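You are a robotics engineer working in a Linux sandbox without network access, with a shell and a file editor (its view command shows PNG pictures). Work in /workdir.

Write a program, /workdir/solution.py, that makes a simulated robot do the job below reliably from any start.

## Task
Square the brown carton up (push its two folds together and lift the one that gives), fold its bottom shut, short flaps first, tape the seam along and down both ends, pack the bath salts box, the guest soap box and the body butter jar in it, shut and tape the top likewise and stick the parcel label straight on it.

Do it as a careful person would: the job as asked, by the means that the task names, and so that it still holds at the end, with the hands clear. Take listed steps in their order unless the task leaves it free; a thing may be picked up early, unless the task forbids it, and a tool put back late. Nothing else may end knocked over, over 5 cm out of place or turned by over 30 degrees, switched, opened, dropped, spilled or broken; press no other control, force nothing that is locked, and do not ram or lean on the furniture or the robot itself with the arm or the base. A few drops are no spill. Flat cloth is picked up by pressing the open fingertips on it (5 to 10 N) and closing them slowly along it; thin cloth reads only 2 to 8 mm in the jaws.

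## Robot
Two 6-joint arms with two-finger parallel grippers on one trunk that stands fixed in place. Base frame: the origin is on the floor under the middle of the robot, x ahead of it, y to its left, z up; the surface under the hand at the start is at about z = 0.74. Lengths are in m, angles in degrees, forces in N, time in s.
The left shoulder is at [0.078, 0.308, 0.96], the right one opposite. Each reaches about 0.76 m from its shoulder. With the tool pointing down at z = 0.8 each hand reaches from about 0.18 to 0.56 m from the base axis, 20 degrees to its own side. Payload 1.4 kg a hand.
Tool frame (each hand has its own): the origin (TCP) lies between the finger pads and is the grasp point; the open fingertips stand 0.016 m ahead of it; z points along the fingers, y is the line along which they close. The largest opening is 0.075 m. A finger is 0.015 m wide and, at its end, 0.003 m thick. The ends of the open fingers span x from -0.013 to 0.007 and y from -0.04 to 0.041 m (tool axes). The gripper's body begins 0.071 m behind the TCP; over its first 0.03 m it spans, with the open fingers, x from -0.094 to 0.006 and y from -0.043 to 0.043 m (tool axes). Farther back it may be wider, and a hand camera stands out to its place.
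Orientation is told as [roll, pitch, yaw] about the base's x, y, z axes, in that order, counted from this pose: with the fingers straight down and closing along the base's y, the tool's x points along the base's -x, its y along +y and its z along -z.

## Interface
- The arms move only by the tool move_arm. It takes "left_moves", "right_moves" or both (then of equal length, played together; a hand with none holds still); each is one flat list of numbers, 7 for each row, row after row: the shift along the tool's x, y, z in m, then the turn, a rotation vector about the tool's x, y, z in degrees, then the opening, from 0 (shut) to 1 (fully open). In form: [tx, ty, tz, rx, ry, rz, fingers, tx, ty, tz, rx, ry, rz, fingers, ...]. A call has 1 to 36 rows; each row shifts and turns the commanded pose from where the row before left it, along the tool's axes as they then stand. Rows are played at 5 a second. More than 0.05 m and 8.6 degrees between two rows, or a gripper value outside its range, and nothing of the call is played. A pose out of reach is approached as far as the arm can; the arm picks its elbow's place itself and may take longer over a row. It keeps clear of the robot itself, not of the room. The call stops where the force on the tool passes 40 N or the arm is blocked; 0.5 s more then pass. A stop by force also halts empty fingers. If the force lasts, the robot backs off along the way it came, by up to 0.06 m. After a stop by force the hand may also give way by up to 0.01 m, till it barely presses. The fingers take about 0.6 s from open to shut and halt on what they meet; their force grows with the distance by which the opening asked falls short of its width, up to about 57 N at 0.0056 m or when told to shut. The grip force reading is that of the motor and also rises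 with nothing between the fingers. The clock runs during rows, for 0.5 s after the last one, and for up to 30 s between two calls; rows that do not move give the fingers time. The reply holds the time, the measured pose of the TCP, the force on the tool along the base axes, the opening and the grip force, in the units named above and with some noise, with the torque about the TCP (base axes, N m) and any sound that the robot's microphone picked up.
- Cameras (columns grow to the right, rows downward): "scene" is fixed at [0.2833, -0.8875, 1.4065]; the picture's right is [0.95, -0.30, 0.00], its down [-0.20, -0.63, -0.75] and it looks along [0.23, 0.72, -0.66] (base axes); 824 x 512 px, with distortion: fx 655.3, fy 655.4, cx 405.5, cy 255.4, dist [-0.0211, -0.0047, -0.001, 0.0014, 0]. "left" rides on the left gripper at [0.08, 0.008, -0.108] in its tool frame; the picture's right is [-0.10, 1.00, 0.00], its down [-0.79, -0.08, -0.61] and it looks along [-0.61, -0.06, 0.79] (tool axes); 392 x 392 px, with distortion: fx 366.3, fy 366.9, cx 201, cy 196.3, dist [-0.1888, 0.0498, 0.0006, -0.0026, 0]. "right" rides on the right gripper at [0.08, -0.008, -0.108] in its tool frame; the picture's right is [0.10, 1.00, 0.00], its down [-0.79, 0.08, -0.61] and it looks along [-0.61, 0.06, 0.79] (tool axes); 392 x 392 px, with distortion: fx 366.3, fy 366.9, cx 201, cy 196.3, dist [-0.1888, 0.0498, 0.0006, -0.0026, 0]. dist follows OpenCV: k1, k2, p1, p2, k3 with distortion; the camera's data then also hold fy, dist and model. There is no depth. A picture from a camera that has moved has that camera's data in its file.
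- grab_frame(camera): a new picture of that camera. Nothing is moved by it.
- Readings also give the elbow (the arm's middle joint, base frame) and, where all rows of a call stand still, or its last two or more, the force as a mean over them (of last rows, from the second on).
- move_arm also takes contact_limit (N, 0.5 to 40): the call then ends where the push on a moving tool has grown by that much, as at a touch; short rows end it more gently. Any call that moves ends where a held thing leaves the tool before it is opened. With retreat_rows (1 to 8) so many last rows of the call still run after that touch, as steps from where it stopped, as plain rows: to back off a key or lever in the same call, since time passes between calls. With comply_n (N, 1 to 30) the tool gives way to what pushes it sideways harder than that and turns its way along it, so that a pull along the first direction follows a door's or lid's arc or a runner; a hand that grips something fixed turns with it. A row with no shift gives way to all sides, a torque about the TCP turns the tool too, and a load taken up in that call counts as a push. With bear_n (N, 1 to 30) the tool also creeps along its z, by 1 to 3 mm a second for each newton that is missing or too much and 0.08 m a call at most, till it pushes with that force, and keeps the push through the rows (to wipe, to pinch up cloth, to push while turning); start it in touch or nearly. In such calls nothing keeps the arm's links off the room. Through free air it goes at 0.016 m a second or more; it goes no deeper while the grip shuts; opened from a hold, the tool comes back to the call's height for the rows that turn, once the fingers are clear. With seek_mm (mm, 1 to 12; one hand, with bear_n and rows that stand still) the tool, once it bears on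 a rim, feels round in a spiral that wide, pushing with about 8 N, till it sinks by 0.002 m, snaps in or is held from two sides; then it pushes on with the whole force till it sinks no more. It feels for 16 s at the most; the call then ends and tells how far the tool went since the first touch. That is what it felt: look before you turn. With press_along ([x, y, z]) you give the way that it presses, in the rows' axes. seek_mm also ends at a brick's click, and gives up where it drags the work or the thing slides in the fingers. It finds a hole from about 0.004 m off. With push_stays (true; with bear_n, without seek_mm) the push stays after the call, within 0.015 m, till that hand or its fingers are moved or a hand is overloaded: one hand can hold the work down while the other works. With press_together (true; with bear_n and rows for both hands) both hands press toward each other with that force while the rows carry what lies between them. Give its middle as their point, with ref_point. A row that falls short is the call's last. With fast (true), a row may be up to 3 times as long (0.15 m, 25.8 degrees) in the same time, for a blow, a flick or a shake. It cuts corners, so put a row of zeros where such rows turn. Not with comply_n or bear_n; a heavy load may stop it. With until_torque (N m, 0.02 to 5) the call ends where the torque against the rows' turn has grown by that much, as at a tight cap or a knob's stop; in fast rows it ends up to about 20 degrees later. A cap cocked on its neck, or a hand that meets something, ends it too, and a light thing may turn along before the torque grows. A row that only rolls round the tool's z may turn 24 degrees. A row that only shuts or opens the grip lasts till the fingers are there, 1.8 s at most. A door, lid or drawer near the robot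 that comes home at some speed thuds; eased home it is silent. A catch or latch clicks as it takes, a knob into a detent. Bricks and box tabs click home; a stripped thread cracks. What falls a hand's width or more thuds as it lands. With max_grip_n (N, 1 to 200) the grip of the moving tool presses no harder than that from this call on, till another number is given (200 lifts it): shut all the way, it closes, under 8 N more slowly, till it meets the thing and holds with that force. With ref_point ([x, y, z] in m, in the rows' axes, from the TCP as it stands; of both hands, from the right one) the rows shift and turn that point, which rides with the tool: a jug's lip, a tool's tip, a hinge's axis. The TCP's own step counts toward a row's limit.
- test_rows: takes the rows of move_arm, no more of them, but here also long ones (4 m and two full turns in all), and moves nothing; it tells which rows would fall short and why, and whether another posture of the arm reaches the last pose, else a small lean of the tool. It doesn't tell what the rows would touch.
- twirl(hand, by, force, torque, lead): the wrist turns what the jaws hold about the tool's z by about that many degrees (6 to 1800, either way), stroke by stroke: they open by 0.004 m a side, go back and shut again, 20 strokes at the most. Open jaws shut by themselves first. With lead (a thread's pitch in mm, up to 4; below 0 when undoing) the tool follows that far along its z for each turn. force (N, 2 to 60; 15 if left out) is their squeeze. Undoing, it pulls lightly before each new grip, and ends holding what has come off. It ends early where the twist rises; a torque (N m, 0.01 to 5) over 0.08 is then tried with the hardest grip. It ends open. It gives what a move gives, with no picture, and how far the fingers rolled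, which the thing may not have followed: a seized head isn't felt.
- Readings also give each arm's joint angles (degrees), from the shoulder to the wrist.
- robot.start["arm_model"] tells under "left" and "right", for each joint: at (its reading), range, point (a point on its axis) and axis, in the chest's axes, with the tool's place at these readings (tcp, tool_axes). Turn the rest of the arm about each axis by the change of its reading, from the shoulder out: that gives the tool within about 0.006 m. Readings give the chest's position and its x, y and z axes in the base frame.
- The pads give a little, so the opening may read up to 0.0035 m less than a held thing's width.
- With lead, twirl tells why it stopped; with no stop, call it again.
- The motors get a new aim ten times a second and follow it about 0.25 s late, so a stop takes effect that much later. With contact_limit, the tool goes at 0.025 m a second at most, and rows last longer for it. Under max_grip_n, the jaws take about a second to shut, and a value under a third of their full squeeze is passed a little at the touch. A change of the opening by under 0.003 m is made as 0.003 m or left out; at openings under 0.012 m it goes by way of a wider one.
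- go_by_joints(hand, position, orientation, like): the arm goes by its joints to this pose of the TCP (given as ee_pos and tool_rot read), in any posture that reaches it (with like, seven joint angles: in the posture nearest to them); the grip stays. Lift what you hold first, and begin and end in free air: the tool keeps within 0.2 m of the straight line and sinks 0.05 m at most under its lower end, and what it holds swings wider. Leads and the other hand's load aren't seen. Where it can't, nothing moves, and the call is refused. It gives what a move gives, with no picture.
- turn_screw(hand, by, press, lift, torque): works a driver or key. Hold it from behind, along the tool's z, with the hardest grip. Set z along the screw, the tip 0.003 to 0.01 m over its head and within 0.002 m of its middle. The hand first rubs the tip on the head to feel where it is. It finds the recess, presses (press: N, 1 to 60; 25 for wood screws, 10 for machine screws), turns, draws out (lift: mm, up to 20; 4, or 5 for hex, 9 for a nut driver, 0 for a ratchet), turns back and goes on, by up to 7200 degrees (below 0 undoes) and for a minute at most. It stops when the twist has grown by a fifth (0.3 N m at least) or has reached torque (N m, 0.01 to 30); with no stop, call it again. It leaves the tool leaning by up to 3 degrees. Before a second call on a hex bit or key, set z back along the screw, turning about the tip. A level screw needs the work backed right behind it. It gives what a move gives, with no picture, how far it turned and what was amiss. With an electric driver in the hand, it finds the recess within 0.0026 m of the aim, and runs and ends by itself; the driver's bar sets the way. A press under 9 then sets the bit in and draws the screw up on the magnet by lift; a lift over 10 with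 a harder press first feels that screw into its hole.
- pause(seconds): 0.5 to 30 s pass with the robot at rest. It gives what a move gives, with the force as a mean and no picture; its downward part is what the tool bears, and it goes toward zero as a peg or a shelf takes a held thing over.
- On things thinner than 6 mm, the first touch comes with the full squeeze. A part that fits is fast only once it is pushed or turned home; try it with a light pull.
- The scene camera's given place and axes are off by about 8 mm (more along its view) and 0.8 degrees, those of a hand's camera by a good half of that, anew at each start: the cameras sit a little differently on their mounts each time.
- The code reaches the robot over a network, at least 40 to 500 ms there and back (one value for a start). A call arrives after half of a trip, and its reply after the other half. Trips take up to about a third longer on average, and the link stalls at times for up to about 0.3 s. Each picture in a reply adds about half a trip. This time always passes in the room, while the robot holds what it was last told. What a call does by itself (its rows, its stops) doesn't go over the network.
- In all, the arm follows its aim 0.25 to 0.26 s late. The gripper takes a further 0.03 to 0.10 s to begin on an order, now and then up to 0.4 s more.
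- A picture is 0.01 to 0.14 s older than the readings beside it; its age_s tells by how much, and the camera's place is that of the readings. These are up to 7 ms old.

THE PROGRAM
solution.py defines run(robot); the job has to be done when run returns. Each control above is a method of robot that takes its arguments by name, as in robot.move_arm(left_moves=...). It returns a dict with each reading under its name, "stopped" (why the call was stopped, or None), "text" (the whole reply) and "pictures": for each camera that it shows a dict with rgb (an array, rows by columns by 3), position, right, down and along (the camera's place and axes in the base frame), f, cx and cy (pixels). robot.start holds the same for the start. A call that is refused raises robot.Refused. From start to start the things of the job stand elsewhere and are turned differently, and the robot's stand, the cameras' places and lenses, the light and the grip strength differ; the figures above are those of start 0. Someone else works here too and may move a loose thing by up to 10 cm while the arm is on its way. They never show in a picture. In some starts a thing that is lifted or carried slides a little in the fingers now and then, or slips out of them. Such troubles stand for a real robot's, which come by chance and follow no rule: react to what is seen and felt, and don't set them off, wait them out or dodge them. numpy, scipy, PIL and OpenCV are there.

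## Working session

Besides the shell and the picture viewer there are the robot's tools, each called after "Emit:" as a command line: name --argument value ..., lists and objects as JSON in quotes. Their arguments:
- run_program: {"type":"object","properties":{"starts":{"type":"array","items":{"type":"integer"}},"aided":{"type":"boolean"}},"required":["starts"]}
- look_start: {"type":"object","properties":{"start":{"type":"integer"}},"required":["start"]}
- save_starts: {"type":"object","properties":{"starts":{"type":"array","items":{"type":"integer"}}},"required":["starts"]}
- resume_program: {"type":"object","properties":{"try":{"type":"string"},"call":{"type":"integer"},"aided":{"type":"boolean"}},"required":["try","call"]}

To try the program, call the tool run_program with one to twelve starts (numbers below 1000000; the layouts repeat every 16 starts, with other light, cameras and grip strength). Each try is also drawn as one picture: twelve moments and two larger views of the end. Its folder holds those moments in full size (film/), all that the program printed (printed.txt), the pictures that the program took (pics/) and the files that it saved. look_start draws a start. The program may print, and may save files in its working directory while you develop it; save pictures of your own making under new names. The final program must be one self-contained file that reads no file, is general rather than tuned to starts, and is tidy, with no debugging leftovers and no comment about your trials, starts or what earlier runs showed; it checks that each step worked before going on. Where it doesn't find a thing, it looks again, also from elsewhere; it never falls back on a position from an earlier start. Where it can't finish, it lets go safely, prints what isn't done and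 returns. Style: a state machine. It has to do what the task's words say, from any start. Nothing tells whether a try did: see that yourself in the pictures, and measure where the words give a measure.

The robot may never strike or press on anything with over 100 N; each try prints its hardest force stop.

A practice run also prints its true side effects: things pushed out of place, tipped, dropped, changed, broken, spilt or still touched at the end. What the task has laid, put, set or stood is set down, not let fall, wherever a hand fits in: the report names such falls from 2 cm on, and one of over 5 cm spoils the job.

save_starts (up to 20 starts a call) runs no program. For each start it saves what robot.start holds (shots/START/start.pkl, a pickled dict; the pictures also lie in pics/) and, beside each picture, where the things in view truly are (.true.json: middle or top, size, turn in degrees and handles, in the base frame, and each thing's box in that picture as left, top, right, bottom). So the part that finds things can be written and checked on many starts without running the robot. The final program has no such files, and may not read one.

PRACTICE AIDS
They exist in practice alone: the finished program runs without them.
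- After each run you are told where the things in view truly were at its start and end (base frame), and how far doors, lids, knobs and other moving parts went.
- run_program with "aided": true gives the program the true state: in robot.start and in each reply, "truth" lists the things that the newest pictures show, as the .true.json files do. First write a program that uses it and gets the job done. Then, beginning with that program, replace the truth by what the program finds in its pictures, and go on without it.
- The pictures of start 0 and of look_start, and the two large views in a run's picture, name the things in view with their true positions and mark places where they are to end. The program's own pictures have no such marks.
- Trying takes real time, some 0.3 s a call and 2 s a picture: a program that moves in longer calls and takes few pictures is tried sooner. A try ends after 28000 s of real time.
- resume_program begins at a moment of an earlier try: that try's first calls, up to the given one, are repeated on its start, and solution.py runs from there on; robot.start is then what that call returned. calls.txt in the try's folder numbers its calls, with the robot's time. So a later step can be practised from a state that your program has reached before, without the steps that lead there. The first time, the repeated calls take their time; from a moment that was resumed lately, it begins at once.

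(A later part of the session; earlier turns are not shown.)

```bash
cd /workdir && cat p/e_things.py p/h_square.py p/i_flaps.py p/z_job.py
```

```text
# ---------------------------------------------------------------- what the things look like

TRAY_FLOOR, LABEL_HEIGHT = TABLE + 0.004, TABLE + 0.075
SIZES = {'salts': (0.12, 0.052, 0.038), 'soap': (0.078, 0.05, 0.03), 'jar': (0.05, 0.05, 0.04)}
LABEL = (0.114, 0.076)
LONG, SHORT, DEEP, FLAP, CARD = 0.24, 0.17, 0.101, 0.086, 0.004
FLAT_SKEW = 2.2


def chain(points):
    return list(zip(points, points[1:]))


def outline(length, width, z):
    return chain([(length * i / 2, width * j / 2, z) for i, j in ((1, 1), (-1, 1), (-1, -1), (1, -1), (1, 1))])


def circle(radius, z, count=16):
    return np.array([radius * heading(360 * i / count) + z * UP for i in range(count + 1)])


def dots(xs, ys, z):
    return np.array([(x, y, z) for x in xs for y in ys])


def printed_box(size, colour):
    length, width, height = size
    top, xs = TRAY_FLOOR + height, length * np.linspace(-0.42, 0.42, 7)
    posts = [(a, (*a[:2], TRAY_FLOOR)) for a, _ in outline(length, width, top)]
    return Shape(outline(length, 0.7 * width, top) + posts, [Box([0, 0, top - height / 2], 0, np.divide(size, 2))],
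                 [('white', dots(xs, width * np.array([-0.27, 0.27]), top)),
                  (colour, dots(xs, width * np.array([-0.43, 0.43]), top))])


def jar_shape():
    radius, top = SIZES['jar'][0] / 2, TRAY_FLOOR + SIZES['jar'][2]
    return Shape(chain(circle(radius, top)), [Box([0, 0, top - 0.02], yaw, [0.018, 0.018, 0.02]) for yaw in (0, 45)],
                 [('white', circle(0.02, top, 10)), ('pink', circle(radius, top - 0.024, 10))])


def label_shape():
    """The label on its feeder; it overhangs toward -x."""
    return Shape(outline(*LABEL, LABEL_HEIGHT), [Box([0.026, 0, TABLE + 0.036], 0, [0.059, 0.06, 0.036])],
                 [('white', dots(np.linspace(-0.05, 0.05, 6), (-0.033, 0, 0.033), LABEL_HEIGHT)),
                  ('dark', dots(np.linspace(-0.02, 0.07, 5), (-0.048, 0.048), LABEL_HEIGHT))])


def tray_shape():
    places = np.linspace(-0.09, 0.09, 7)
    return Shape(outline(0.2, 0.21, TABLE + 0.011), [Box([0, 0, TABLE], 0, [0.1, 0.105, 0.004])],
                 [('green', dots(places, places, TRAY_FLOOR))])


def fingers_shape():
    """The open fingers' outline as the hand's camera sees it, in tool axes."""
    line = FINGER + [0, 0.0375, 0]
    return Shape(chain(line) + chain(line * [1, -1, 1]))


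def gun_shape():
    """The tape gun on its side, from the middle of its handle."""
    hub, roller = np.array([0.1244, 0.027, TABLE + 0.0557]), np.array([0.2303, -0.034, TABLE + 0.055])
    edges = outline(0.129, 0.017, TABLE + 0.047) + outline(0.129, 0.017, TABLE + 0.011)
    edges += chain(hub + circle(0.0542, 0, 24)) + chain(hub + circle(0.0378, 0, 24)) + chain(roller + circle(0.0125, 0, 12))
    solids = [Box([0, 0, TABLE + 0.029], 0, [0.0645, 0.0085, 0.018]), Box(roller - 0.027 * UP, 0, [0.012, 0.012, 0.027]),
              *(Box(hub - 0.027 * UP, yaw, [0.05, 0.021, 0.027]) for yaw in (0, 45, 90, 135))]
    return Shape(edges, solids, [('blue', dots(np.linspace(-0.055, 0.055, 20), [0], TABLE + 0.047)),
                                 ('blue', hub + circle(0.028, 0, 10)), ('dark', roller + circle(0.005, 0, 4))])


def leaflet_shape(lean=27):
    """The leaflet's board, from the middle of its foot; it leans toward +x."""
    board = Shape(outline(0.297, 0.42, 0), [Box([0, 0, -0.06], 0, [0.148, 0.21, 0.06])],
                  [('paper', dots((-0.14, 0.14), np.linspace(-0.2, 0.2, 11), 0)),
                   ('paper', dots(np.linspace(-0.1, 0.1, 5), (-0.203, 0.203), 0))])
    R = rot([0, lean - 90, 0])
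    return board.moved(TABLE * UP + 0.1485 * R[:, 0], R)


class Carton:
    """The carton's pose and folds. Its own axes: u along the long walls, v across them, w through the tube.

    Walls and their upper flaps are numbered 0 (at -v), 1 (at +u), 2 (at +v) and 3 (at -u); `lower` is the angle of the
    other four flaps. A lying carton rests on wall 0 and is placed by that wall's middle.
    """

    def __init__(self, x, y, yaw, skew=90.0, flaps=(0, 0, 0, 0), lower=0, lying=False):
        self.yaw, self.skew, self.flaps, self.lower, self.lying = yaw, skew, np.array(flaps, float), lower, lying
        self.u, self.v = heading(yaw), UP if lying else heading(yaw + 90)
        self.axes = np.column_stack([self.u, self.v, cross(self.u, self.v)])
        self.place = np.array([x, y, TABLE])
        self.slant = cosd(skew) * self.u + sind(skew) * self.v
        self.middle = self.place + (CARD * UP + SHORT / 2 * self.slant if lying
                                    else (DEEP / 2 + (CARD / 2 if lower else FLAP)) * UP)
        self.rim = self.middle + DEEP / 2 * self.axes[:, 2]

    def wall(self, i):
        """A wall's middle, its axes (along, outward, through the tube), its length and its depth."""
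        along, side = (self.u, self.slant, -self.u, -self.slant)[i], (-self.slant, self.u, self.slant, -self.u)[i]
        out = cross(along, self.axes[:, 2])
        return (self.middle + side * (SHORT, LONG)[i % 2] / 2 + out * CARD / 2, np.column_stack([along, out, self.axes[:, 2]]),
                (LONG, SHORT)[i % 2], DEEP - 2 * CARD * (i % 2))

    def on_flap(self, i, angle, radius, along=0.0):
        """A point on the outer face of upper flap i, were it folded by this angle."""
        middle, axes, _, depth = self.wall(i)
        return middle + axes @ ([along, 0, depth / 2] + rot([angle, 0, 0]) @ [0, CARD / 2, radius])

    def panels(self):
        boxes = []
        for i in range(4):
            middle, axes, length, depth = self.wall(i)
            boxes.append(Box(middle, axes, [length / 2, CARD / 2, depth / 2]))
            for end, angle in ((1, self.flaps[i]), (-1, self.lower)):
                bent = axes * [1, 1, end] @ rot([angle, 0, 0])
                boxes.append(Box(middle + end * depth / 2 * axes[:, 2] + FLAP / 2 * bent[:, 2], bent,
                                 [length / 2 - 0.003, CARD / 2, FLAP / 2]))
        return boxes

    def bulk(self):
        """One box round it all."""
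        corners = (self.shape().edges.reshape(-1, 3) - self.middle) @ self.axes
        low, high = corners.min(0), corners.max(0)
        return Box(self.middle + self.axes @ (low + high) / 2, self.axes, (high - low) / 2)

    def shape(self):
        boxes = self.panels()
        return Shape(np.concatenate([box.centre + (PANEL_EDGES[:6 if i % 3 else 8] * box.half) @ box.axes.T
                                     for i, box in enumerate(boxes)]), boxes)


PANEL_EDGES = np.array([[(a[0], face, a[1]), (b[0], face, b[1])] for a, b in chain([(1, -1), (1, 1), (-1, 1), (-1, -1), (1, -1)])
                        for face in (-1, 1)])
SHAPES = {'salts': printed_box(SIZES['salts'], 'teal'), 'soap': printed_box(SIZES['soap'], 'purple'), 'jar': jar_shape(),
          'label': label_shape(), 'tray': tray_shape(), 'gun': gun_shape(), 'leaflet': leaflet_shape(),
          'flat': Carton(0, 0, 0, skew=FLAT_SKEW, lying=True).shape()}


# ---------------------------------------------------------------- squaring the carton and standing it up

FLAT_SIDE = np.array([0.006, 0.0, 0.016])


def pad(opening, finger):
    """The end of one finger's pad, in tool axes."""
    return np.array([0.0, finger * 0.0375 * opening, 0.016])


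def square_up(bench):
    """Push the two folds together and lift the right one; then bend the tube past square, as it springs back.

    The flat carton opens only if the left fingertip's corner pushes near the table and the right finger overhangs.
    Past square that finger lies on the fold like a lid, so that the tube needs the left hand no longer.
    """
    hands, carton, boxes = bench.hands, bench.carton, bench.boxes('carton')
    left, right, u, away = hands.left, hands.right, carton.u, -carton.axes[:, 2]
    fold = carton.place - (LONG / 2 + 0.008) * u - 0.02 * away

    def stop(shift, force=0.0, weight=0.0, height=-0.002, lean=0.55):
        wish = aim(lean * u + 0.4 * away - UP, x=0.15 * u - away)
        pose, = left.fit([fold + (shift - 0.004) * u + height * UP], wish, boxes=boxes)
        return left.pressing(pose, force * u - weight * UP)

    def push(angle, shift, force=0.0, height=0.0):
        overhang = np.interp(angle, (0, 30, 60, 90, 105, 120), (7, 19, 25, 45, 58, 66))
        face, depth = cosd(overhang) * u + sind(overhang) * UP, np.interp(angle, (0, 20, 45), (0.005, 0.011, 0.02))
        point = fold + (shift + LONG + SHORT * cosd(angle)) * u + (CARD + SHORT * sind(angle) + height) * UP + (0.004 + 0.3 * depth) * face
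        wish = aim(sind(overhang - 8.5) * u + 0.3 * away - cosd(overhang - 8.5) * UP, x=-away)
        pose, = right.fit([point], wish, TIP - [0, 0, depth], boxes=boxes)
        return right.pressing(pose, -force * (cosd(overhang - 7) * u + sind(overhang - 7) * UP))

    def check(angle):
        diagonal = norm([LONG + SHORT * cosd(angle), SHORT * sind(angle)])
        log('gap', norm(left.tip() - right.tip()) - diagonal)
        if abs(norm(left.tip() - right.tip()) - diagonal - 0.004) > 0.016:
            raise Trouble('the carton does not open between the hands')

    hands.travel(left, [stop(0, height=height) for height in (0.1, 0.014)], bench.boxes())
    hands.travel(right, [push(1, 0.02, height=height) for height in (0.1, 0.015)], bench.boxes())
    hands.settle(left, right)
    hands.move(stop(0, 0, 7), push(1, 0.02), step=0.006)
    hands.move([stop(0, 0, 5), stop(0, 4, 4)], [push(1, 0, 6), push(8, 0, 11)], step=0.006)
    check(0)
    steps = ((14, 14), (16, 22), (20, 28), (20, 28), (30, 22))
    hands.move([stop(0, force - 6, 4) for _, force in steps] + [stop(0, 6)],
               [push(angle, 0, force) for angle, force in steps] + [push(45, 0, 9)], step=0.008)
    check(42)
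    steps = ((60, 0, 0, 0.55), (78, 0, 0.01, 0.55), (85, 0.05, 0.016, 0.85), (100, 0.05, 0.016, 0.9), (112, 0.05, 0.016, 0.9))
    hands.move([stop(shift, 3, 0, height, lean) for _, shift, height, lean in steps],
               [push(angle, shift, 3) for angle, shift, *_ in steps], step=0.008)
    hands.move(left.backed(0.01 * UP - 0.02 * u, 0.1 * (UP - u), 0.2 * (UP - u) - 0.05 * away, boxes=boxes))
    hands.move(right=[push(angle, 0.05, 2) for angle in (120, 130, 141)], step=0.008)
    hands.wait(2)
    hands.move(right=[push(angle, 0.05) for angle in (130, 115, 100)] + [push(95, 0.06, height=0.06)], step=0.012)


def stand_up(bench):
    """Pinch the upper flap of the near end and tip the lying tube onto its far end; the flap's crease gives a little."""
    hands, right, lying = bench.hands, bench.hands.right, bench.carton
    standing = Carton(*bench.work_place(0.155), -90, lying.skew, lower=lying.lower)
    boxes, tilts, leans = bench.boxes('carton'), np.arange(0, 91, 7.5), np.arange(0, 101, 2.5)
    shares = np.minimum(1, tilts / 60)
    middles = lying.middle + shares[:, None] * (standing.middle - lying.middle)
    middles[:, 2] = [TABLE + (lying.middle[2] - TABLE) * cosd(a) + (standing.middle[2] - TABLE) * sind(a) for a in tilts]
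    turns = np.array([[rot(share * wrap(-90 - lying.yaw) * UP) @ lying.axes @ rot([-a, 0, 0]) for a in leans] for share in shares])
    pinch = (lying.on_flap(2, 0, 0.064) - CARD / 2 * UP - lying.middle) @ lying.axes
    before = 0.045 * lying.axes[:, 2]

    def plan(along, slant, side):
        """The hand's poses at each tilt of the tube, and how much the crease has to give for them."""
        places = middles + turns[np.arange(len(tilts)), np.searchsorted(leans, tilts)] @ (pinch + [along, 0, 0])
        axes = turns @ aim([-sind(slant), 0, -cosd(slant)], x=[side, 0, 0])
        fine = right.can(places[:, None], axes, 0.5, boxes)
        fine[0] &= right.can(places[0] + before, axes[0], 0.7, boxes + lying.panels()[:7] + lying.panels()[8:])
        gives = np.abs(leans - tilts[:, None]) + 1000 * ~fine
        poses = [(p, R[best], 0.0) for p, R, best in zip(places, axes, gives.argmin(1))]
        jump = np.abs(np.diff([inverse(RIGHT, p, R) for p, R, _ in poses], axis=0)).max()
        return gives.min(1).max() + gives.min(1).mean() + 100 * abs(along) + 0.1 * abs(slant) + max(jump - 25, 0), gives.min(1), poses, (along, slant, side)

    cost, gives, poses, g = min((plan(along, slant, side) for along in np.arange(-0.075, 0.08, 0.025) for slant in range(-45, 46, 15)
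                              for side in (1, -1)), key=lambda entry: entry[0])
    log('grasp', np.round(g, 3), I(gives), round(cost))
    if cost > 1000:
        raise Trouble('the lying carton is out of reach')
    p, R, _ = poses[0]
    hands.travel(right, [(p + before, R, 0.7)], boxes + lying.panels())
    hands.settle(right)
    hands.move(right=(p, R, 0.7), step=0.015)
    held = max(round((gives[0] - 8) / 7.5), 0)
    hands.move(right=[(*pose[:2], 0.45 * (1 - i / held)) for i, pose in enumerate(poses[:held])] + [poses[held]] * 3)
    if right.width > 0.012:
        raise Trouble('the flap is not between the fingers')
    hands.move(right=poses[held + 1:], step=0.02)
    hands.settle(right)
    hands.move(right=[(None, None, 0.5)] * 2)
    hands.move(right=right.backed(0.065 * UP))
    bench.carton = standing


# ---------------------------------------------------------------- folding the four flaps

def long_flaps(carton):
    """Room that the hands leave to the long flaps while these stand."""
    return [Box(carton.rim + side * 0.1 * carton.slant, carton.axes, [0.12, 0.017, 0.088]) for side in (-1, 1)]


def crease_short_flaps(bench):
    """Both hands push the short flaps in past level, which also squares the tube; they stay partly folded."""
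    hands, carton = bench.hands, bench.carton
    u, v, boxes, opening = carton.u, carton.v, bench.boxes('carton') + long_flaps(carton), 0.6

    def path(arm, angles, lift=0.0):
        s = -arm.side
        return arm.fit([carton.rim + s * (0.122 - 0.062 * sind(a)) * u - 0.003 * v + (0.062 * cosd(a) + lift) * UP for a in angles],
                       aim(0.35 * v - 0.45 * s * u - UP, -u), pad(opening, -s), opening, boxes, gap=0.008)

    for arm, flap in ((hands.left, 3), (hands.right, 1)):
        start = [carton.flaps[flap] - 20]
        hands.travel(arm, path(arm, start, 0.05) + path(arm, start), bench.boxes())
    hands.settle(hands.left, hands.right)
    angles = [angle for angle in (0, 15, 30, 45, 60, 75, 90, 100, 110) if angle > min(carton.flaps[[1, 3]]) - 20]
    hands.move(path(hands.left, angles), path(hands.right, angles), step=0.01)
    hands.wait(2)
    hands.move(*(path(arm, (90, 70, 50)) + path(arm, [30], 0.04) for arm in (hands.left, hands.right)))


def trap_short_flaps(bench):
    """With both short flaps held down, the right hand pinches the far flap and bends it over them."""
    hands, carton = bench.hands, bench.carton
    left, right, u, v = hands.left, hands.right, carton.u, carton.v
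    hinge, boxes = carton.rim + SHORT / 2 * carton.slant + 0.068 * u, bench.boxes('carton')

    def straddle(lean, before, back=0.0):
        R = aim(sind(lean) * v - cosd(lean) * UP, x=u)
        return hinge - before * v - 0.004 * UP - R @ (pad(1, 1) + [0, 0, back]), R, 1.0

    def pinch(lean, opening, back=0.008):
        R = aim(sind(lean) * v - cosd(lean) * UP, x=u)
        return hinge + 0.002 * (UP + v) - back * R[:, 2], R, opening

    lean = next((lean for lean in range(20, 40) if right.can(*straddle(lean, 0.01, 0.1), boxes)), 40)
    log('lean', lean)
    press = left.fit([carton.rim - along * u - 0.015 * v + height * UP for along, height in ((0.1, 0.1), (0.075, 0.05), (0.065, -0.004))],
                     aim(u + 0.2 * v - UP, v), boxes=boxes + long_flaps(carton), other=right.balls(straddle(lean, 0.02)))
    hands.travel(left, press[:1], bench.boxes())
    hands.move(press[1:], step=0.02)
    hands.settle(left)
    hands.travel(right, [straddle(lean, 0, 0.1)], boxes + carton.panels())
    hands.settle(right)
    hands.move(right=[straddle(lean, 0.01, 0.05), straddle(lean, 0.02)], step=0.015)
    hands.move(right=[straddle(lean + 3, 0.02), pinch(lean, 0.7, 0.004), pinch(lean, 0.4, 0.006), pinch(lean, 0), pinch(lean, 0)])
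    hands.move(right=[pinch(35, 0), pinch(50, 0)], turn=4)
    hands.move(left.backed(0.05 * UP - 0.02 * u, 0.12 * UP - 0.08 * u))
    hands.wait(3)
    hands.move(right=[pinch(50, 0.6)] * 2 + [pinch(48, 0.6, 0.06), pinch(42, 0.6, 0.12)])


def close_long_flaps(bench):
    """Each hand folds one long flap and braces the carton for the other; the left one stays on both flaps."""
    hands, carton, opening = bench.hands, bench.carton, 0.65
    left, right, u, v = hands.left, hands.right, carton.u, carton.v
    hinge, boxes = carton.rim + 0.003 * UP - 0.087 * v - 0.035 * u, bench.boxes('carton')

    def near(*steps):
        return left.fit([hinge + inward * v + height * UP for inward, height in steps], aim(1.4 * u + 0.25 * v - UP, v),
                        pad(opening, -1), opening, boxes, weight=np.array([1, 1, 2]))

    def far(*steps, lift=0.0):
        return right.fit([carton.on_flap(2, angle, radius, -0.04) + (0.003 + lift) * UP - lead * v for angle, radius, lead in steps],
                         aim(-0.5 * u - 0.3 * v - UP, x=0.2 * u - v), np.array([0.004, 0, 0.016]), boxes=boxes)

    behind = (carton.flaps[2] - 16, 0.068, 0)
    hands.travel(right, far(behind, lift=0.045) + far(behind), boxes + carton.panels())
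    hands.travel(left, near((-0.025, 0.115), (-0.02, 0.07)), boxes + carton.panels())
    hands.settle(left, right)
    hands.move(near((0, 0.071), (0.016, 0.071), (0.02, 0.071)), far((23, 0.068, 0), (35, 0.07, 0.012), (48, 0.068, 0.02)), step=0.01)
    hands.move(near((0.014, 0.071), (0.006, 0.071)), far((62, 0.066, 0.018), (78, 0.064, 0.01)), step=0.01)
    hands.move(right=far((102, 0.06, 0.002)), step=0.01)
    for inward, height, back in ((0.035, 0.073, 0.022), (0.053, 0.07, 0.036), (0.064, 0.062, 0.04), (0.072, 0.048, 0.028),
                                 (0.076, 0.028, 0.012), (0.072, 0.01, 0.004), (0.066, -0.008, 0)):
        hands.move(near((inward, height)), far((102, 0.06, 0.002 + back)), step=0.008)
    hands.move(right=right.backed(0.04 * UP + 0.02 * u, 0.1 * (UP + u)))


# ---------------------------------------------------------------- the job

class Job:
    def __init__(self, robot):
        self.hands = Hands(robot)
        self.eyes = Eyes(self.hands)
        self.bench = Bench(self.hands, self.eyes)
```

```bash
cd /workdir && cat p/dev.py exp/st.py exp/last.py lg.sh; cat p/g_survey.py; ./lg.sh "082_start*"
```

```text
import pickle, builtins, time
np.set_printoptions(precision=4, suppress=True, linewidth=200)
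def I(a): return '('+','.join(str(int(round(x))) for x in a)+')'
def log(*a):
    with open('log.txt','a') as f: builtins.print(*a,file=f)
class Spy:
    """dev wrapper: counts and records the calls"""
    def __init__(s,robot):
        s.robot=robot; s.auto=False; s.Refused=robot.Refused; s.start=robot.start; s.n=0; s.truth={}; s.hands=None; s.drift=None; s.state=None; s.t=0; s.note(s.start,'start',{})
    def note(s,r,name,kw):
        for t in r.get('truth') or []: s.truth[t['name']]=dict(t,n=s.n)
        s.t=r.get('time',s.t)
        d={k:v for k,v in r.items() if k not in('pictures','arm_model')}
        d['pictures']={c:{k:v for k,v in p.items() if k!='rgb'} for c,p in (r.get('pictures') or {}).items()}
        if s.hands: d['cmd']={a.name:(a.command,a.goal) for a in (s.hands.left,s.hands.right)}
        pickle.dump(dict(d,n=s.n,call=name,kw=kw),open('obs.pkl','ab'))
        return r
    def __getattr__(s,name):
        def call(**kw):
            s.n+=1; r=s.note(getattr(s.robot,name)(**kw),name,kw)
            if name=='move_arm' and s.hands:
                extra=[l for l in r['text'].split('\n') if not l.startswith(('time','left_','right_','chest','left joints','right joints','stops so far'))]
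                out=[]
                for a in (s.hands.left,s.hands.right):
                    if a.name+'_moves' in kw:
                        p=np.array(r[a.name+'_ee_pos']); a.read(r); out.append(f"{a.name[0].upper()}{I(a.tip()*1000)}e{I((a.p-a.goal[0])*1000)}f{I(a.force)}w{a.width*1000:.0f}")
                if s.auto: s.grab_frame(camera='scene')
                log(f'#{s.n}',*out,cstr(true_carton(s)) if s.drift is not None and 'brown carton back wall' in s.truth else '',' | '.join(extra).replace('the force on the tool passed its limit','F').replace('(the readings are from after the stop); the commanded pose is now the measured one','')[:200])
            return r
        return call
    def mark(s,name,state):
        pickle.dump(dict(n=s.n,t=s.t,name=name,truth=s.truth,state=state),open(f'mark_{name}.pkl','wb')); log('MARK',name,s.n)
    def carton(s):
        T=s.truth; c=T.get('brown carton')
        if not c: return
        out=[f"{''.join(w[0] for w in n.split()[2:])}={t['now']:.0f}" for n,t in T.items() if n.startswith('brown carton ') and 'now' in t and abs(t['now'])>2.5]
        k=T.get('brown carton back wall',c)
        log('   carton',I((np.array(c['centre'])+k['centre'])*500),c.get('yaw'),c.get('tilt'),' '.join(sorted(out)))
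TN={'salts':'bath salts box','soap':'guest soap box','jar':'body butter jar','label':'parcel label','tray':'toiletries tray','flat':'brown carton','gun':'blue tape gun','leaflet':'carton leaflet'}
def true_place(n,T):
    t=T[TN[n]]; return np.array([*(t['handles'][0]+.0055*heading(t['yaw']) if n=='gun' else t['centre'])[:2],t['yaw']+90*(n in('label','leaflet'))])
def errs(places,T): return ' '.join(f"{n}{I([*(1000*(p-true_place(n,T))[:2]),0 if n=='jar' else wrap(p[2]-true_place(n,T)[2],180)])}" if TN[n] in T and n!='leaflet' else f'{n}@{I(p*[1000,1000,1])}' for n,p in places.items())
def freeze(job):
    h,e,b=job.hands,job.eyes,job.bench; keep=lambda o:{k:v for k,v in vars(o).items() if isinstance(v,(int,float,str,bool,dict,list,tuple,set,np.ndarray,type(None)))}
    return dict(arms={a.name:vars(a) for a in (h.left,h.right)},mounts={a.name:m for a,m in e.mounts.items()},scene=e.scene,errors=e.errors,given=e.given,
                bench=keep(b),carton=b.carton and vars(b.carton),job=keep(job),drift=getattr(h.robot,'drift',None) if isinstance(getattr(h.robot,'drift',None),np.ndarray) else None)
def thaw(job,s):
    h,e,b=job.hands,job.eyes,job.bench
    for a in (h.left,h.right): vars(a).update(s['arms'][a.name]); e.mounts[a]=s['mounts'][a.name]
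    e.scene,e.errors,e.given=s['scene'],s['errors'],s['given']; vars(b).update(s['bench']); vars(job).update(s['job']); h.robot.drift=s['drift']
    b.carton=Carton(0,0,0); vars(b.carton).update(s['carton'])
def frame_drift(job):
    b,T=job.bench,job.hands.robot.truth; c=b.carton; P=dict(b.places,flat=np.array([*c.place[:2],c.yaw])); N=[n for n in P if n not in('leaflet','tray','gun') and TN[n] in T]+['flat']*2
    A=np.array([complex(*true_place(n,T)[:2]) for n in N]); B=np.array([complex(*P[n][:2]) for n in N]); r=((B-B.mean())*np.conj(A-A.mean())).sum(); r/=abs(r)
    t=B.mean()-r*A.mean(); return np.array([t.real,t.imag,np.degrees(np.angle(r))])
def ours(spy,p): return rot(spy.drift[2]*UP)@np.array(p,float)+[*spy.drift[:2],0]
def true_carton(spy):
    T=spy.truth; c=T['brown carton']; f=ours(spy,c['centre']); yaw=wrap(c['yaw']+spy.drift[2]+90,180)-90; u=heading(yaw); v=heading(yaw+90)
    W={n:t for n,t in T.items() if n.startswith('brown carton ') and 'now' in t}; walls=[t for n,t in W.items() if n.endswith('wall')]; w=max(walls,key=lambda t:t['n'])
    skew=180-w['now'] if 'back' in w['name'] else w['now']; k=ours(spy,T['brown carton back wall']['centre']); d=k-f
    flaps=[t for n,t in W.items() if n.endswith('flap')]
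    if abs(d[2])>.7*norm(d-u*(d@u)) and f[2]<.76 or f[2]>.89 or skew<25:
        low=f if f[2]<k[2] else k; C=Carton(*low[:2],yaw,skew,lying=True)
    else:
        d=d*np.sign(d@v); m=(f+k)/2; C=Carton(*m[:2],yaw,math.degrees(math.atan2((d@v)*.17/.174,d@u)),lower=90*(f[2]<.83))
    lower=[]
    for t in flaps:
        p=ours(spy,t['pivot'])
        if (p-C.middle)@C.axes[:,2]>0: C.flaps[np.argmin([norm(p-C.wall(i)[0]) for i in range(4)])]=t['now']
        else: lower.append(t['now'])
    if C.lying and lower and np.mean(lower)>45: C.lower=90
    return C
def cstr(C): return f"{'lie' if C.lying else 'up' if C.lower else 'legs'}{I([*C.place[:2]*1000,C.yaw,C.skew])}{I(C.flaps)}"
def dev_look(bench,tag):
    spy=bench.hands.robot; h=bench.hands; h.wait(0.5); bench.carton=true_carton(spy); n0=spy.n
    bench.eyes.look(bench.carton.rim if not bench.carton.lying else bench.carton.middle,bench.boxes(),(h.right,h.left))
    bench.carton=true_carton(spy); log('LOOK',tag,cstr(bench.carton)); pickle.dump(dict(tag=tag,n=spy.n,carton=vars(bench.carton),places=bench.places),open('looks.pkl','ab'))
def start_job(robot):
    spy=Spy(robot)
    if MARK: spy.start=dict(spy.pause(seconds=0.5),pictures={c:dict(position=[0,0,0],right=[1,0,0],down=[0,1,0],along=[0,0,1]) for c in('scene','left','right')})
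    job=Job(spy); spy.hands=job.hands; spy.drift=None
    if MARK:
        M=min(pickle.loads(bytes.fromhex(MARK)),key=lambda m:.01*abs(m['t']-spy.t)+100*sum(norm(m['state']['arms'][a]['reading'][0]-spy.start[a+'_ee_pos']) for a in('left','right')))
        spy.truth.update({n:t for n,t in M['truth'].items() if n not in spy.truth}); thaw(job,M['state']); spy.n+=M['n']; return spy,job,M['name']
    job.bench.survey(); spy.drift=frame_drift(job); log('RES',errs(job.bench.places,spy.truth),spy.drift); spy.mark('survey',freeze(job)); return spy,job,'survey'
def run_steps(robot,steps,last=None):
    spy,job,name=start_job(robot); names=[n for n,_ in steps]
    for n,step in steps[names.index(name)+1 if name in names else 0:]:
        log('==',n); spy.auto=n in AUTO
        try: step(job.bench)
        except (Trouble,robot.Refused) as e: log('TROUBLE',n,e); spy.mark('trouble',freeze(job)); job.eyes.view(); return
        spy.mark(n,freeze(job))
        if n==last: break
def L(f,tag):
    def step(b): f(b); dev_look(b,tag)
    return step
STEPS=[('square',L(square_up,'lying')),('stand',L(stand_up,'stood')),('short',L(crease_short_flaps,'short')),('trap',L(trap_short_flaps,'trap')),('long',close_long_flaps)]
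def run(robot): run_steps(robot,STEPS,LAST)
LAST='long'; AUTO=('stand','short','trap','long')
#!/bin/bash
# lg.sh RUNGLOB [from-pattern] : logs after the pattern, without pure travel lines
for d in runs/$1; do echo "--- $d"; awk -v p="${2:-^==}" '$0~p{f=1} f' $d/log.txt | sed 's/ *$//' | cut -c1-${W:-190}; done
# ---------------------------------------------------------------- the table and what stands on it

ITEMS = ('salts', 'soap', 'jar')
UNSEEN = [Box([0.55, 0, 0.76], 0, [0.35, 0.9, 0.08]), Box([0.85, -0.3, 0.85], 0, [0.24, 0.6, 0.17])]


def on_table(place, height=0.0):
    return np.array([place[0], place[1], TABLE + height])


def plain(share, colours):
    """Whether a fit is good enough to be trusted."""
    return share + 0.5 * min(colours, 0.6) > 0.85


class Bench:
    """Where things stand: (x, y, yaw) by name, and the carton."""

    def __init__(self, hands, eyes):
        self.hands, self.eyes = hands, eyes
        self.places, self.homes, self.carton = {}, {}, None

    def boxes(self, *without):
        """What the arms have to keep clear of."""
        boxes = [Box(self.eyes.scene[0], 0, [0.06] * 3)]
        if not self.homes:
            return boxes + UNSEEN
        boxes += together({name: place for name, place in self.places.items() if name not in without}).solids
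        boxes.append(Box(on_table(self.homes['leaflet']) + [0.3, -0.5, 0], 0, [0.27, 0.3, 0.13]))
        return boxes + ([] if 'carton' in without else [self.carton.bulk()])

    def work_place(self, room):
        """Where the carton's middle is `room` from the tray, as near to the arms as the table and the leaflet allow."""
        tray, leaflet = self.homes['tray'], self.homes['leaflet']
        y = SHAPES['tray'].placed(*tray).edges[..., 1].min() - room
        foot = leaflet[0] - (y - leaflet[1]) * math.tan(math.radians(leaflet[2]))
        return np.array([min(max(0.45, tray[0] - 0.025), foot - 0.18), y])

    def seek(self, name, arm, centre, reach, views, step=0.012):
        """Find a thing in one of the pictures, or else in new ones from elsewhere."""
        for fresh in range(4):
            for view in views:
                place, *quality = find(name, [view], centre, reach, step)
                if plain(*quality):
                    return place
            target = on_table(centre) + fresh * 0.04 * heading(120 * fresh)
            views = self.eyes.views_round(arm, [target] * (1 + bool(fresh)), self.boxes(), distances=(0.42, 0.55), lowest=55)
        raise Trouble('the ' + name + ' was not found')

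    def survey(self):
        """Find all things, and calibrate the arms and the cameras on them."""
        eyes, left, right, places = self.eyes, self.hands.left, self.hands.right, {}
        views = eyes.look(np.array([0.45, -0.12, TABLE]), self.boxes(), (right, left), spread=(0.12, 0.25, 0))
        places['flat'] = self.seek('flat', right, np.array([0.45, -0.15]), 0.3, views[:1])
        across = heading(places['flat'][2])
        middle = on_table(places['flat']) + 0.085 * across
        places['tray'] = self.seek('tray', left, middle - 0.35 * across, 0.2, views[:1])
        targets = [on_table(places['tray'], 0.03) + [0.05, 0, 0], middle]
        views += eyes.views_round(right, [targets[0]] * 4 + [targets[1]] * 6, self.boxes())
        places['gun'] = self.seek('gun', right, middle + 0.31 * across - [0.05, 0, 0], 0.22, [])
        hub = on_table(places['gun'], 0.03) + 0.09 * heading(places['gun'][2])
        views += eyes.views_round(right, [hub] * 3, self.boxes(), distances=(0.3, 0.42), lowest=55)
        views += eyes.views_round(left, [targets[0]] * 6 + [targets[1]] * 4, self.boxes())
        for arm in (left, right):
            eyes.fit_mount(arm, [view for view in views if view.arm is arm])
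        eyes.calibrate(views, places, rough=True)
        aside = {'tray': places.pop('tray')}
        for name, centre, reach in (*((item, aside['tray'], 0.14) for item in ITEMS),
                                    ('label', aside['tray'] + [0.17, 0, 0], 0.18)):
            places[name], *quality = find(name, showing(views, centre)[:6], centre, reach)
            if not plain(*quality):
                places[name] = self.seek(name, left, centre, reach + 0.08, [], 0.008)
        if eyes.calibrate(views, places) < 0.6:
            raise Trouble('the pictures do not agree with each other')
        aside['tray'] = find('tray', showing(views, aside['tray'])[:6], aside['tray'], 0.02)[0]
        behind = middle + [0.27, 0, 0]
        aside['leaflet'] = find('leaflet', views[:1] + showing(views[1:], behind, 0.3)[:5], behind, 0.2, 0.012)[0]
        self.carton = Carton(*places.pop('flat'), skew=FLAT_SKEW, lying=True)
        self.places = {**places, **aside}
        self.homes = dict(self.places)


--- runs/082_start5
== square
#83 L(494,-27,756)e(-5,3,2)f(-2,1,2)w0 lie(513,-163,-93,2)(0,0,0,0)
#84 R(477,-465,758)e(-3,5,0)f(-1,-1,1)w0 lie(513,-163,-93,2)(0,0,0,0)
#86 L(499,-30,754)e(0,1,0)f(-8,3,4)w0 R(478,-468,755)e(-3,1,-3)f(5,-2,-1)w0 lie(513,-163,-93,2)(0,0,0,0)
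#87 L(497,-28,736)e(6,-8,10)f(-4,4,11)w0 R(479,-469,745)e(-2,1,2)f(0,1,3)w0 lie(513,-163,-93,2)(0,0,0,0)
#88 L(496,-31,738)e(2,5,1)f(0,8,10)w0 R(481,-437,758)e(5,-23,-2)f(1,-8,-3)w0 lie(516,-151,-94,2)(0,0,0,0)
gap -0.00319020979018253
#89 L(497,-31,739)e(-2,16,-8)f(-6,10,4)w0 R(489,-404,845)e(3,-22,2)f(4,-9,0)w0 lie(518,-152,-93,38)(0,0,0,0)
gap 0.0039301173149411395
#90 L(495,-79,753)e(-1,7,-8)f(-6,5,2)w0 R(496,-284,907)e(1,-8,15)f(-6,-3,6)w0 lie(517,-200,-92,110)(0,0,0,0)
#91 L(464,124,951)e(9,0,-1)f(1,-1,-3)w0 lie(516,-201,-92,107)(0,0,0,0)
#92 R(499,-220,863)e(1,-11,17)f(-7,-8,7)w0 lie(518,-207,-92,135)(0,0,0,0)
#94 R(494,-341,966)e(3,-2,-1)f(7,3,1)w0 lie(518,-208,-92,86)(0,0,0,0)
#96 R(417,-149,1011)e(-2,0,-2)f(2,0,-1)w75 lie(518,-208,-92,85)(0,0,0,0)
#97 L(478,21,1073)e(-1,0,-2)f(-5,2,1)w75 lie(518,-208,-92,85)(0,0,0,0)
LOOK lying lie(518,-208,-92,85)(0,0,0,0)
MARK square 101
== stand
grasp [ 0.075 45.    -1.   ] (20,0,0,0,0,0,0,0,0,0,0,2,10) 42
#103 R(364,-279,914)e(-2,1,2)f(0,-1,4)w53 lie(518,-208,-92,85)(0,0,0,0)
#106 R(366,-280,911)e(-1,0,0)f(0,-1,1)w53 lie(518,-208,-92,85)(0,0,0,0)
#108 R(409,-280,910)e(-2,2,-2)f(-3,0,2)w53 lie(528,-206,-89,85)(0,0,0,0)
#110 R(425,-267,969)e(1,0,-3)f(1,1,-6)w3 up(534,-202,-87,45)(-8,0,0,0)
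#112 R(563,-200,1034)e(15,14,51)f(2,2,15)w3 legs(548,-117,-82,82)(0,1,0,0)
#115 R(557,-209,1000)e(9,5,18)f(8,-3,12)w3 up(532,-115,-88,73)(0,-98,0,-6)
#117 R(537,-220,970)e(-9,-4,-9)f(-6,2,4)w37 up(524,-113,-88,72)(0,-7,0,-4)
#119 R(529,-225,1014)e(-7,-4,-20)f(8,-3,2)w37 legs(522,-134,-90,71)(0,-2,0,0)
#122 R(399,-85,1111)e(-3,0,-1)f(4,1,4)w75 lie(381,-94,-89,79)(0,-1,-1,0)
#124 L(483,23,1088)e(0,-1,3)f(-9,-2,-2)w75 lie(381,-94,-89,79)(0,-1,-1,0)
LOOK stood lie(381,-94,-89,79)(0,-1,-1,0)
MARK stand 128
== short
#130 L(322,16,899)e(-7,2,3)f(0,1,2)w45 lie(381,-94,-89,79)(1,-1,-1,0)
#132 R(325,-234,904)e(-8,3,8)f(-1,-6,11)w45 lie(381,-94,-89,80)(1,-1,-1,0)
#135 L(326,18,895)e(-3,3,0)f(-1,5,5)w45 R(326,-232,902)e(-8,4,7)f(-6,-9,17)w45 lie(381,-94,-89,80)(1,-1,-1,0)
#137 L(308,19,891)e(-21,72,74)f(4,-2,2)w45 R(306,-228,904)e(-26,-83,96)f(-4,-2,4)w46 lie(381,-94,-89,78)(1,0,-1,0) stopped in row 6 (right hand): F at 49 N
TROUBLE short stopped in row 6 (right hand): the force on the tool passed its limit at 49 N (the readings are from after the stop); the commanded pose is now the measured one
MARK trouble 137
--- runs/082_start6
== square
#82 L(359,-45,755)e(-3,4,1)f(0,0,2)w0 lie(378,-182,-92,2)(0,0,0,0)
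#83 R(351,-486,842)e(-1,2,-1)f(6,-2,0)w0 lie(378,-182,-92,2)(0,0,0,0)
#84 R(347,-485,758)e(-5,4,0)f(0,-2,1)w0 lie(378,-182,-92,2)(0,0,0,0)
#86 L(361,-50,754)e(-1,0,0)f(1,1,4)w0 R(352,-489,757)e(-1,0,0)f(1,-1,1)w0 lie(378,-182,-92,2)(0,0,0,0)
#87 L(355,-44,739)e(3,-8,12)f(-4,15,28)w0 R(352,-489,744)e(0,0,2)f(0,0,3)w0 lie(378,-182,-92,2)(0,0,0,0)
#88 L(355,-46,740)e(-4,9,1)f(-6,17,21)w0 R(351,-457,758)e(9,-25,0)f(3,-8,-3)w0 lie(381,-169,-93,2)(0,0,0,0)
gap 0.0014592298560706651
#89 L(355,-47,741)e(-10,21,-9)f(-2,12,21)w0 R(361,-423,846)e(9,-20,4)f(0,-8,0)w0 lie(384,-169,-92,39)(0,0,0,0)
gap 0.00682206150535386
#90 L(357,-97,751)e(-5,9,-11)f(-4,6,2)w0 R(365,-304,907)e(2,-9,14)f(-3,-2,8)w0 lie(384,-221,-92,109)(0,0,0,0)
#91 L(316,103,948)e(4,-1,-3)f(-2,-1,-4)w0 lie(383,-222,-92,106)(0,0,0,0)
#92 R(364,-240,863)e(0,-12,17)f(-2,-8,8)w0 lie(382,-230,-92,135)(0,0,0,0)
#94 R(363,-359,967)e(2,-2,0)f(0,1,-3)w0 lie(382,-231,-92,87)(0,0,0,0)
#96 R(276,-174,1015)e(-4,-2,1)f(0,-1,2)w75 lie(382,-231,-92,86)(0,0,0,0)
#97 L(356,8,1038)e(0,-1,-4)f(-5,2,0)w75 lie(382,-231,-92,86)(0,0,0,0)
LOOK lying lie(382,-231,-92,86)(0,0,0,0)
MARK square 101
== stand
grasp [-0.075  0.     1.   ] (48,20,5,0,0,0,0,0,0,0,8,15,22) 64
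#103 R(234,-166,905)e(-1,-3,1)f(1,0,3)w53 lie(382,-231,-92,86)(0,0,0,0)
#106 R(234,-162,903)e(-1,1,-1)f(0,-1,3)w53 lie(382,-231,-92,86)(0,0,0,0)
#108 R(280,-167,904)e(0,-3,0)f(-2,0,2)w53 lie(382,-231,-92,86)(0,0,0,0)
#110 R(290,-159,919)e(-110,-38,-104)f(1,0,0)w28 lie(390,-226,-93,86)(1,0,-3,0) stopped in row 3 (right hand): the held thing left the tool; the commanded pose is now the measured one
TROUBLE stand stopped in row 3 (right hand): the held thing left the tool; the commanded pose is now the measured one
MARK trouble 110
--- runs/082_start9
== square
#83 L(358,-142,754)e(-2,1,0)f(1,0,3)w0 lie(394,-271,-84,2)(0,0,0,0)
#84 R(402,-580,759)e(-6,-1,2)f(0,0,1)w0 lie(394,-271,-84,2)(0,0,0,0)
#86 L(361,-143,754)e(0,0,0)f(0,0,2)w0 R(407,-580,757)e(-1,0,-1)f(0,1,2)w0 lie(394,-271,-84,2)(0,0,0,0)
#87 L(355,-138,741)e(6,-12,18)f(-8,13,30)w0 R(403,-573,744)e(-5,7,2)f(-2,1,14)w0 lie(394,-271,-84,2)(0,0,0,0)
#88 L(355,-140,744)e(-2,9,5)f(-7,14,27)w0 R(405,-548,754)e(17,-31,-3)f(5,-13,-3)w0 lie(396,-258,-84,2)(0,0,0,0)
gap 0.0006280913380182218
#89 L(359,-147,747)e(-6,19,-7)f(3,-1,1)w0 R(408,-554,776)e(16,-67,-63)f(-4,1,0)w0 lie(398,-263,-84,6)(0,0,0,0) stopped in row 9 (left hand): F at 40 N
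TROUBLE square stopped in row 9 (left hand): the force on the tool passed its limit at 40 N (the readings are from after the stop); the commanded pose is now the measured one
MARK trouble 89
```

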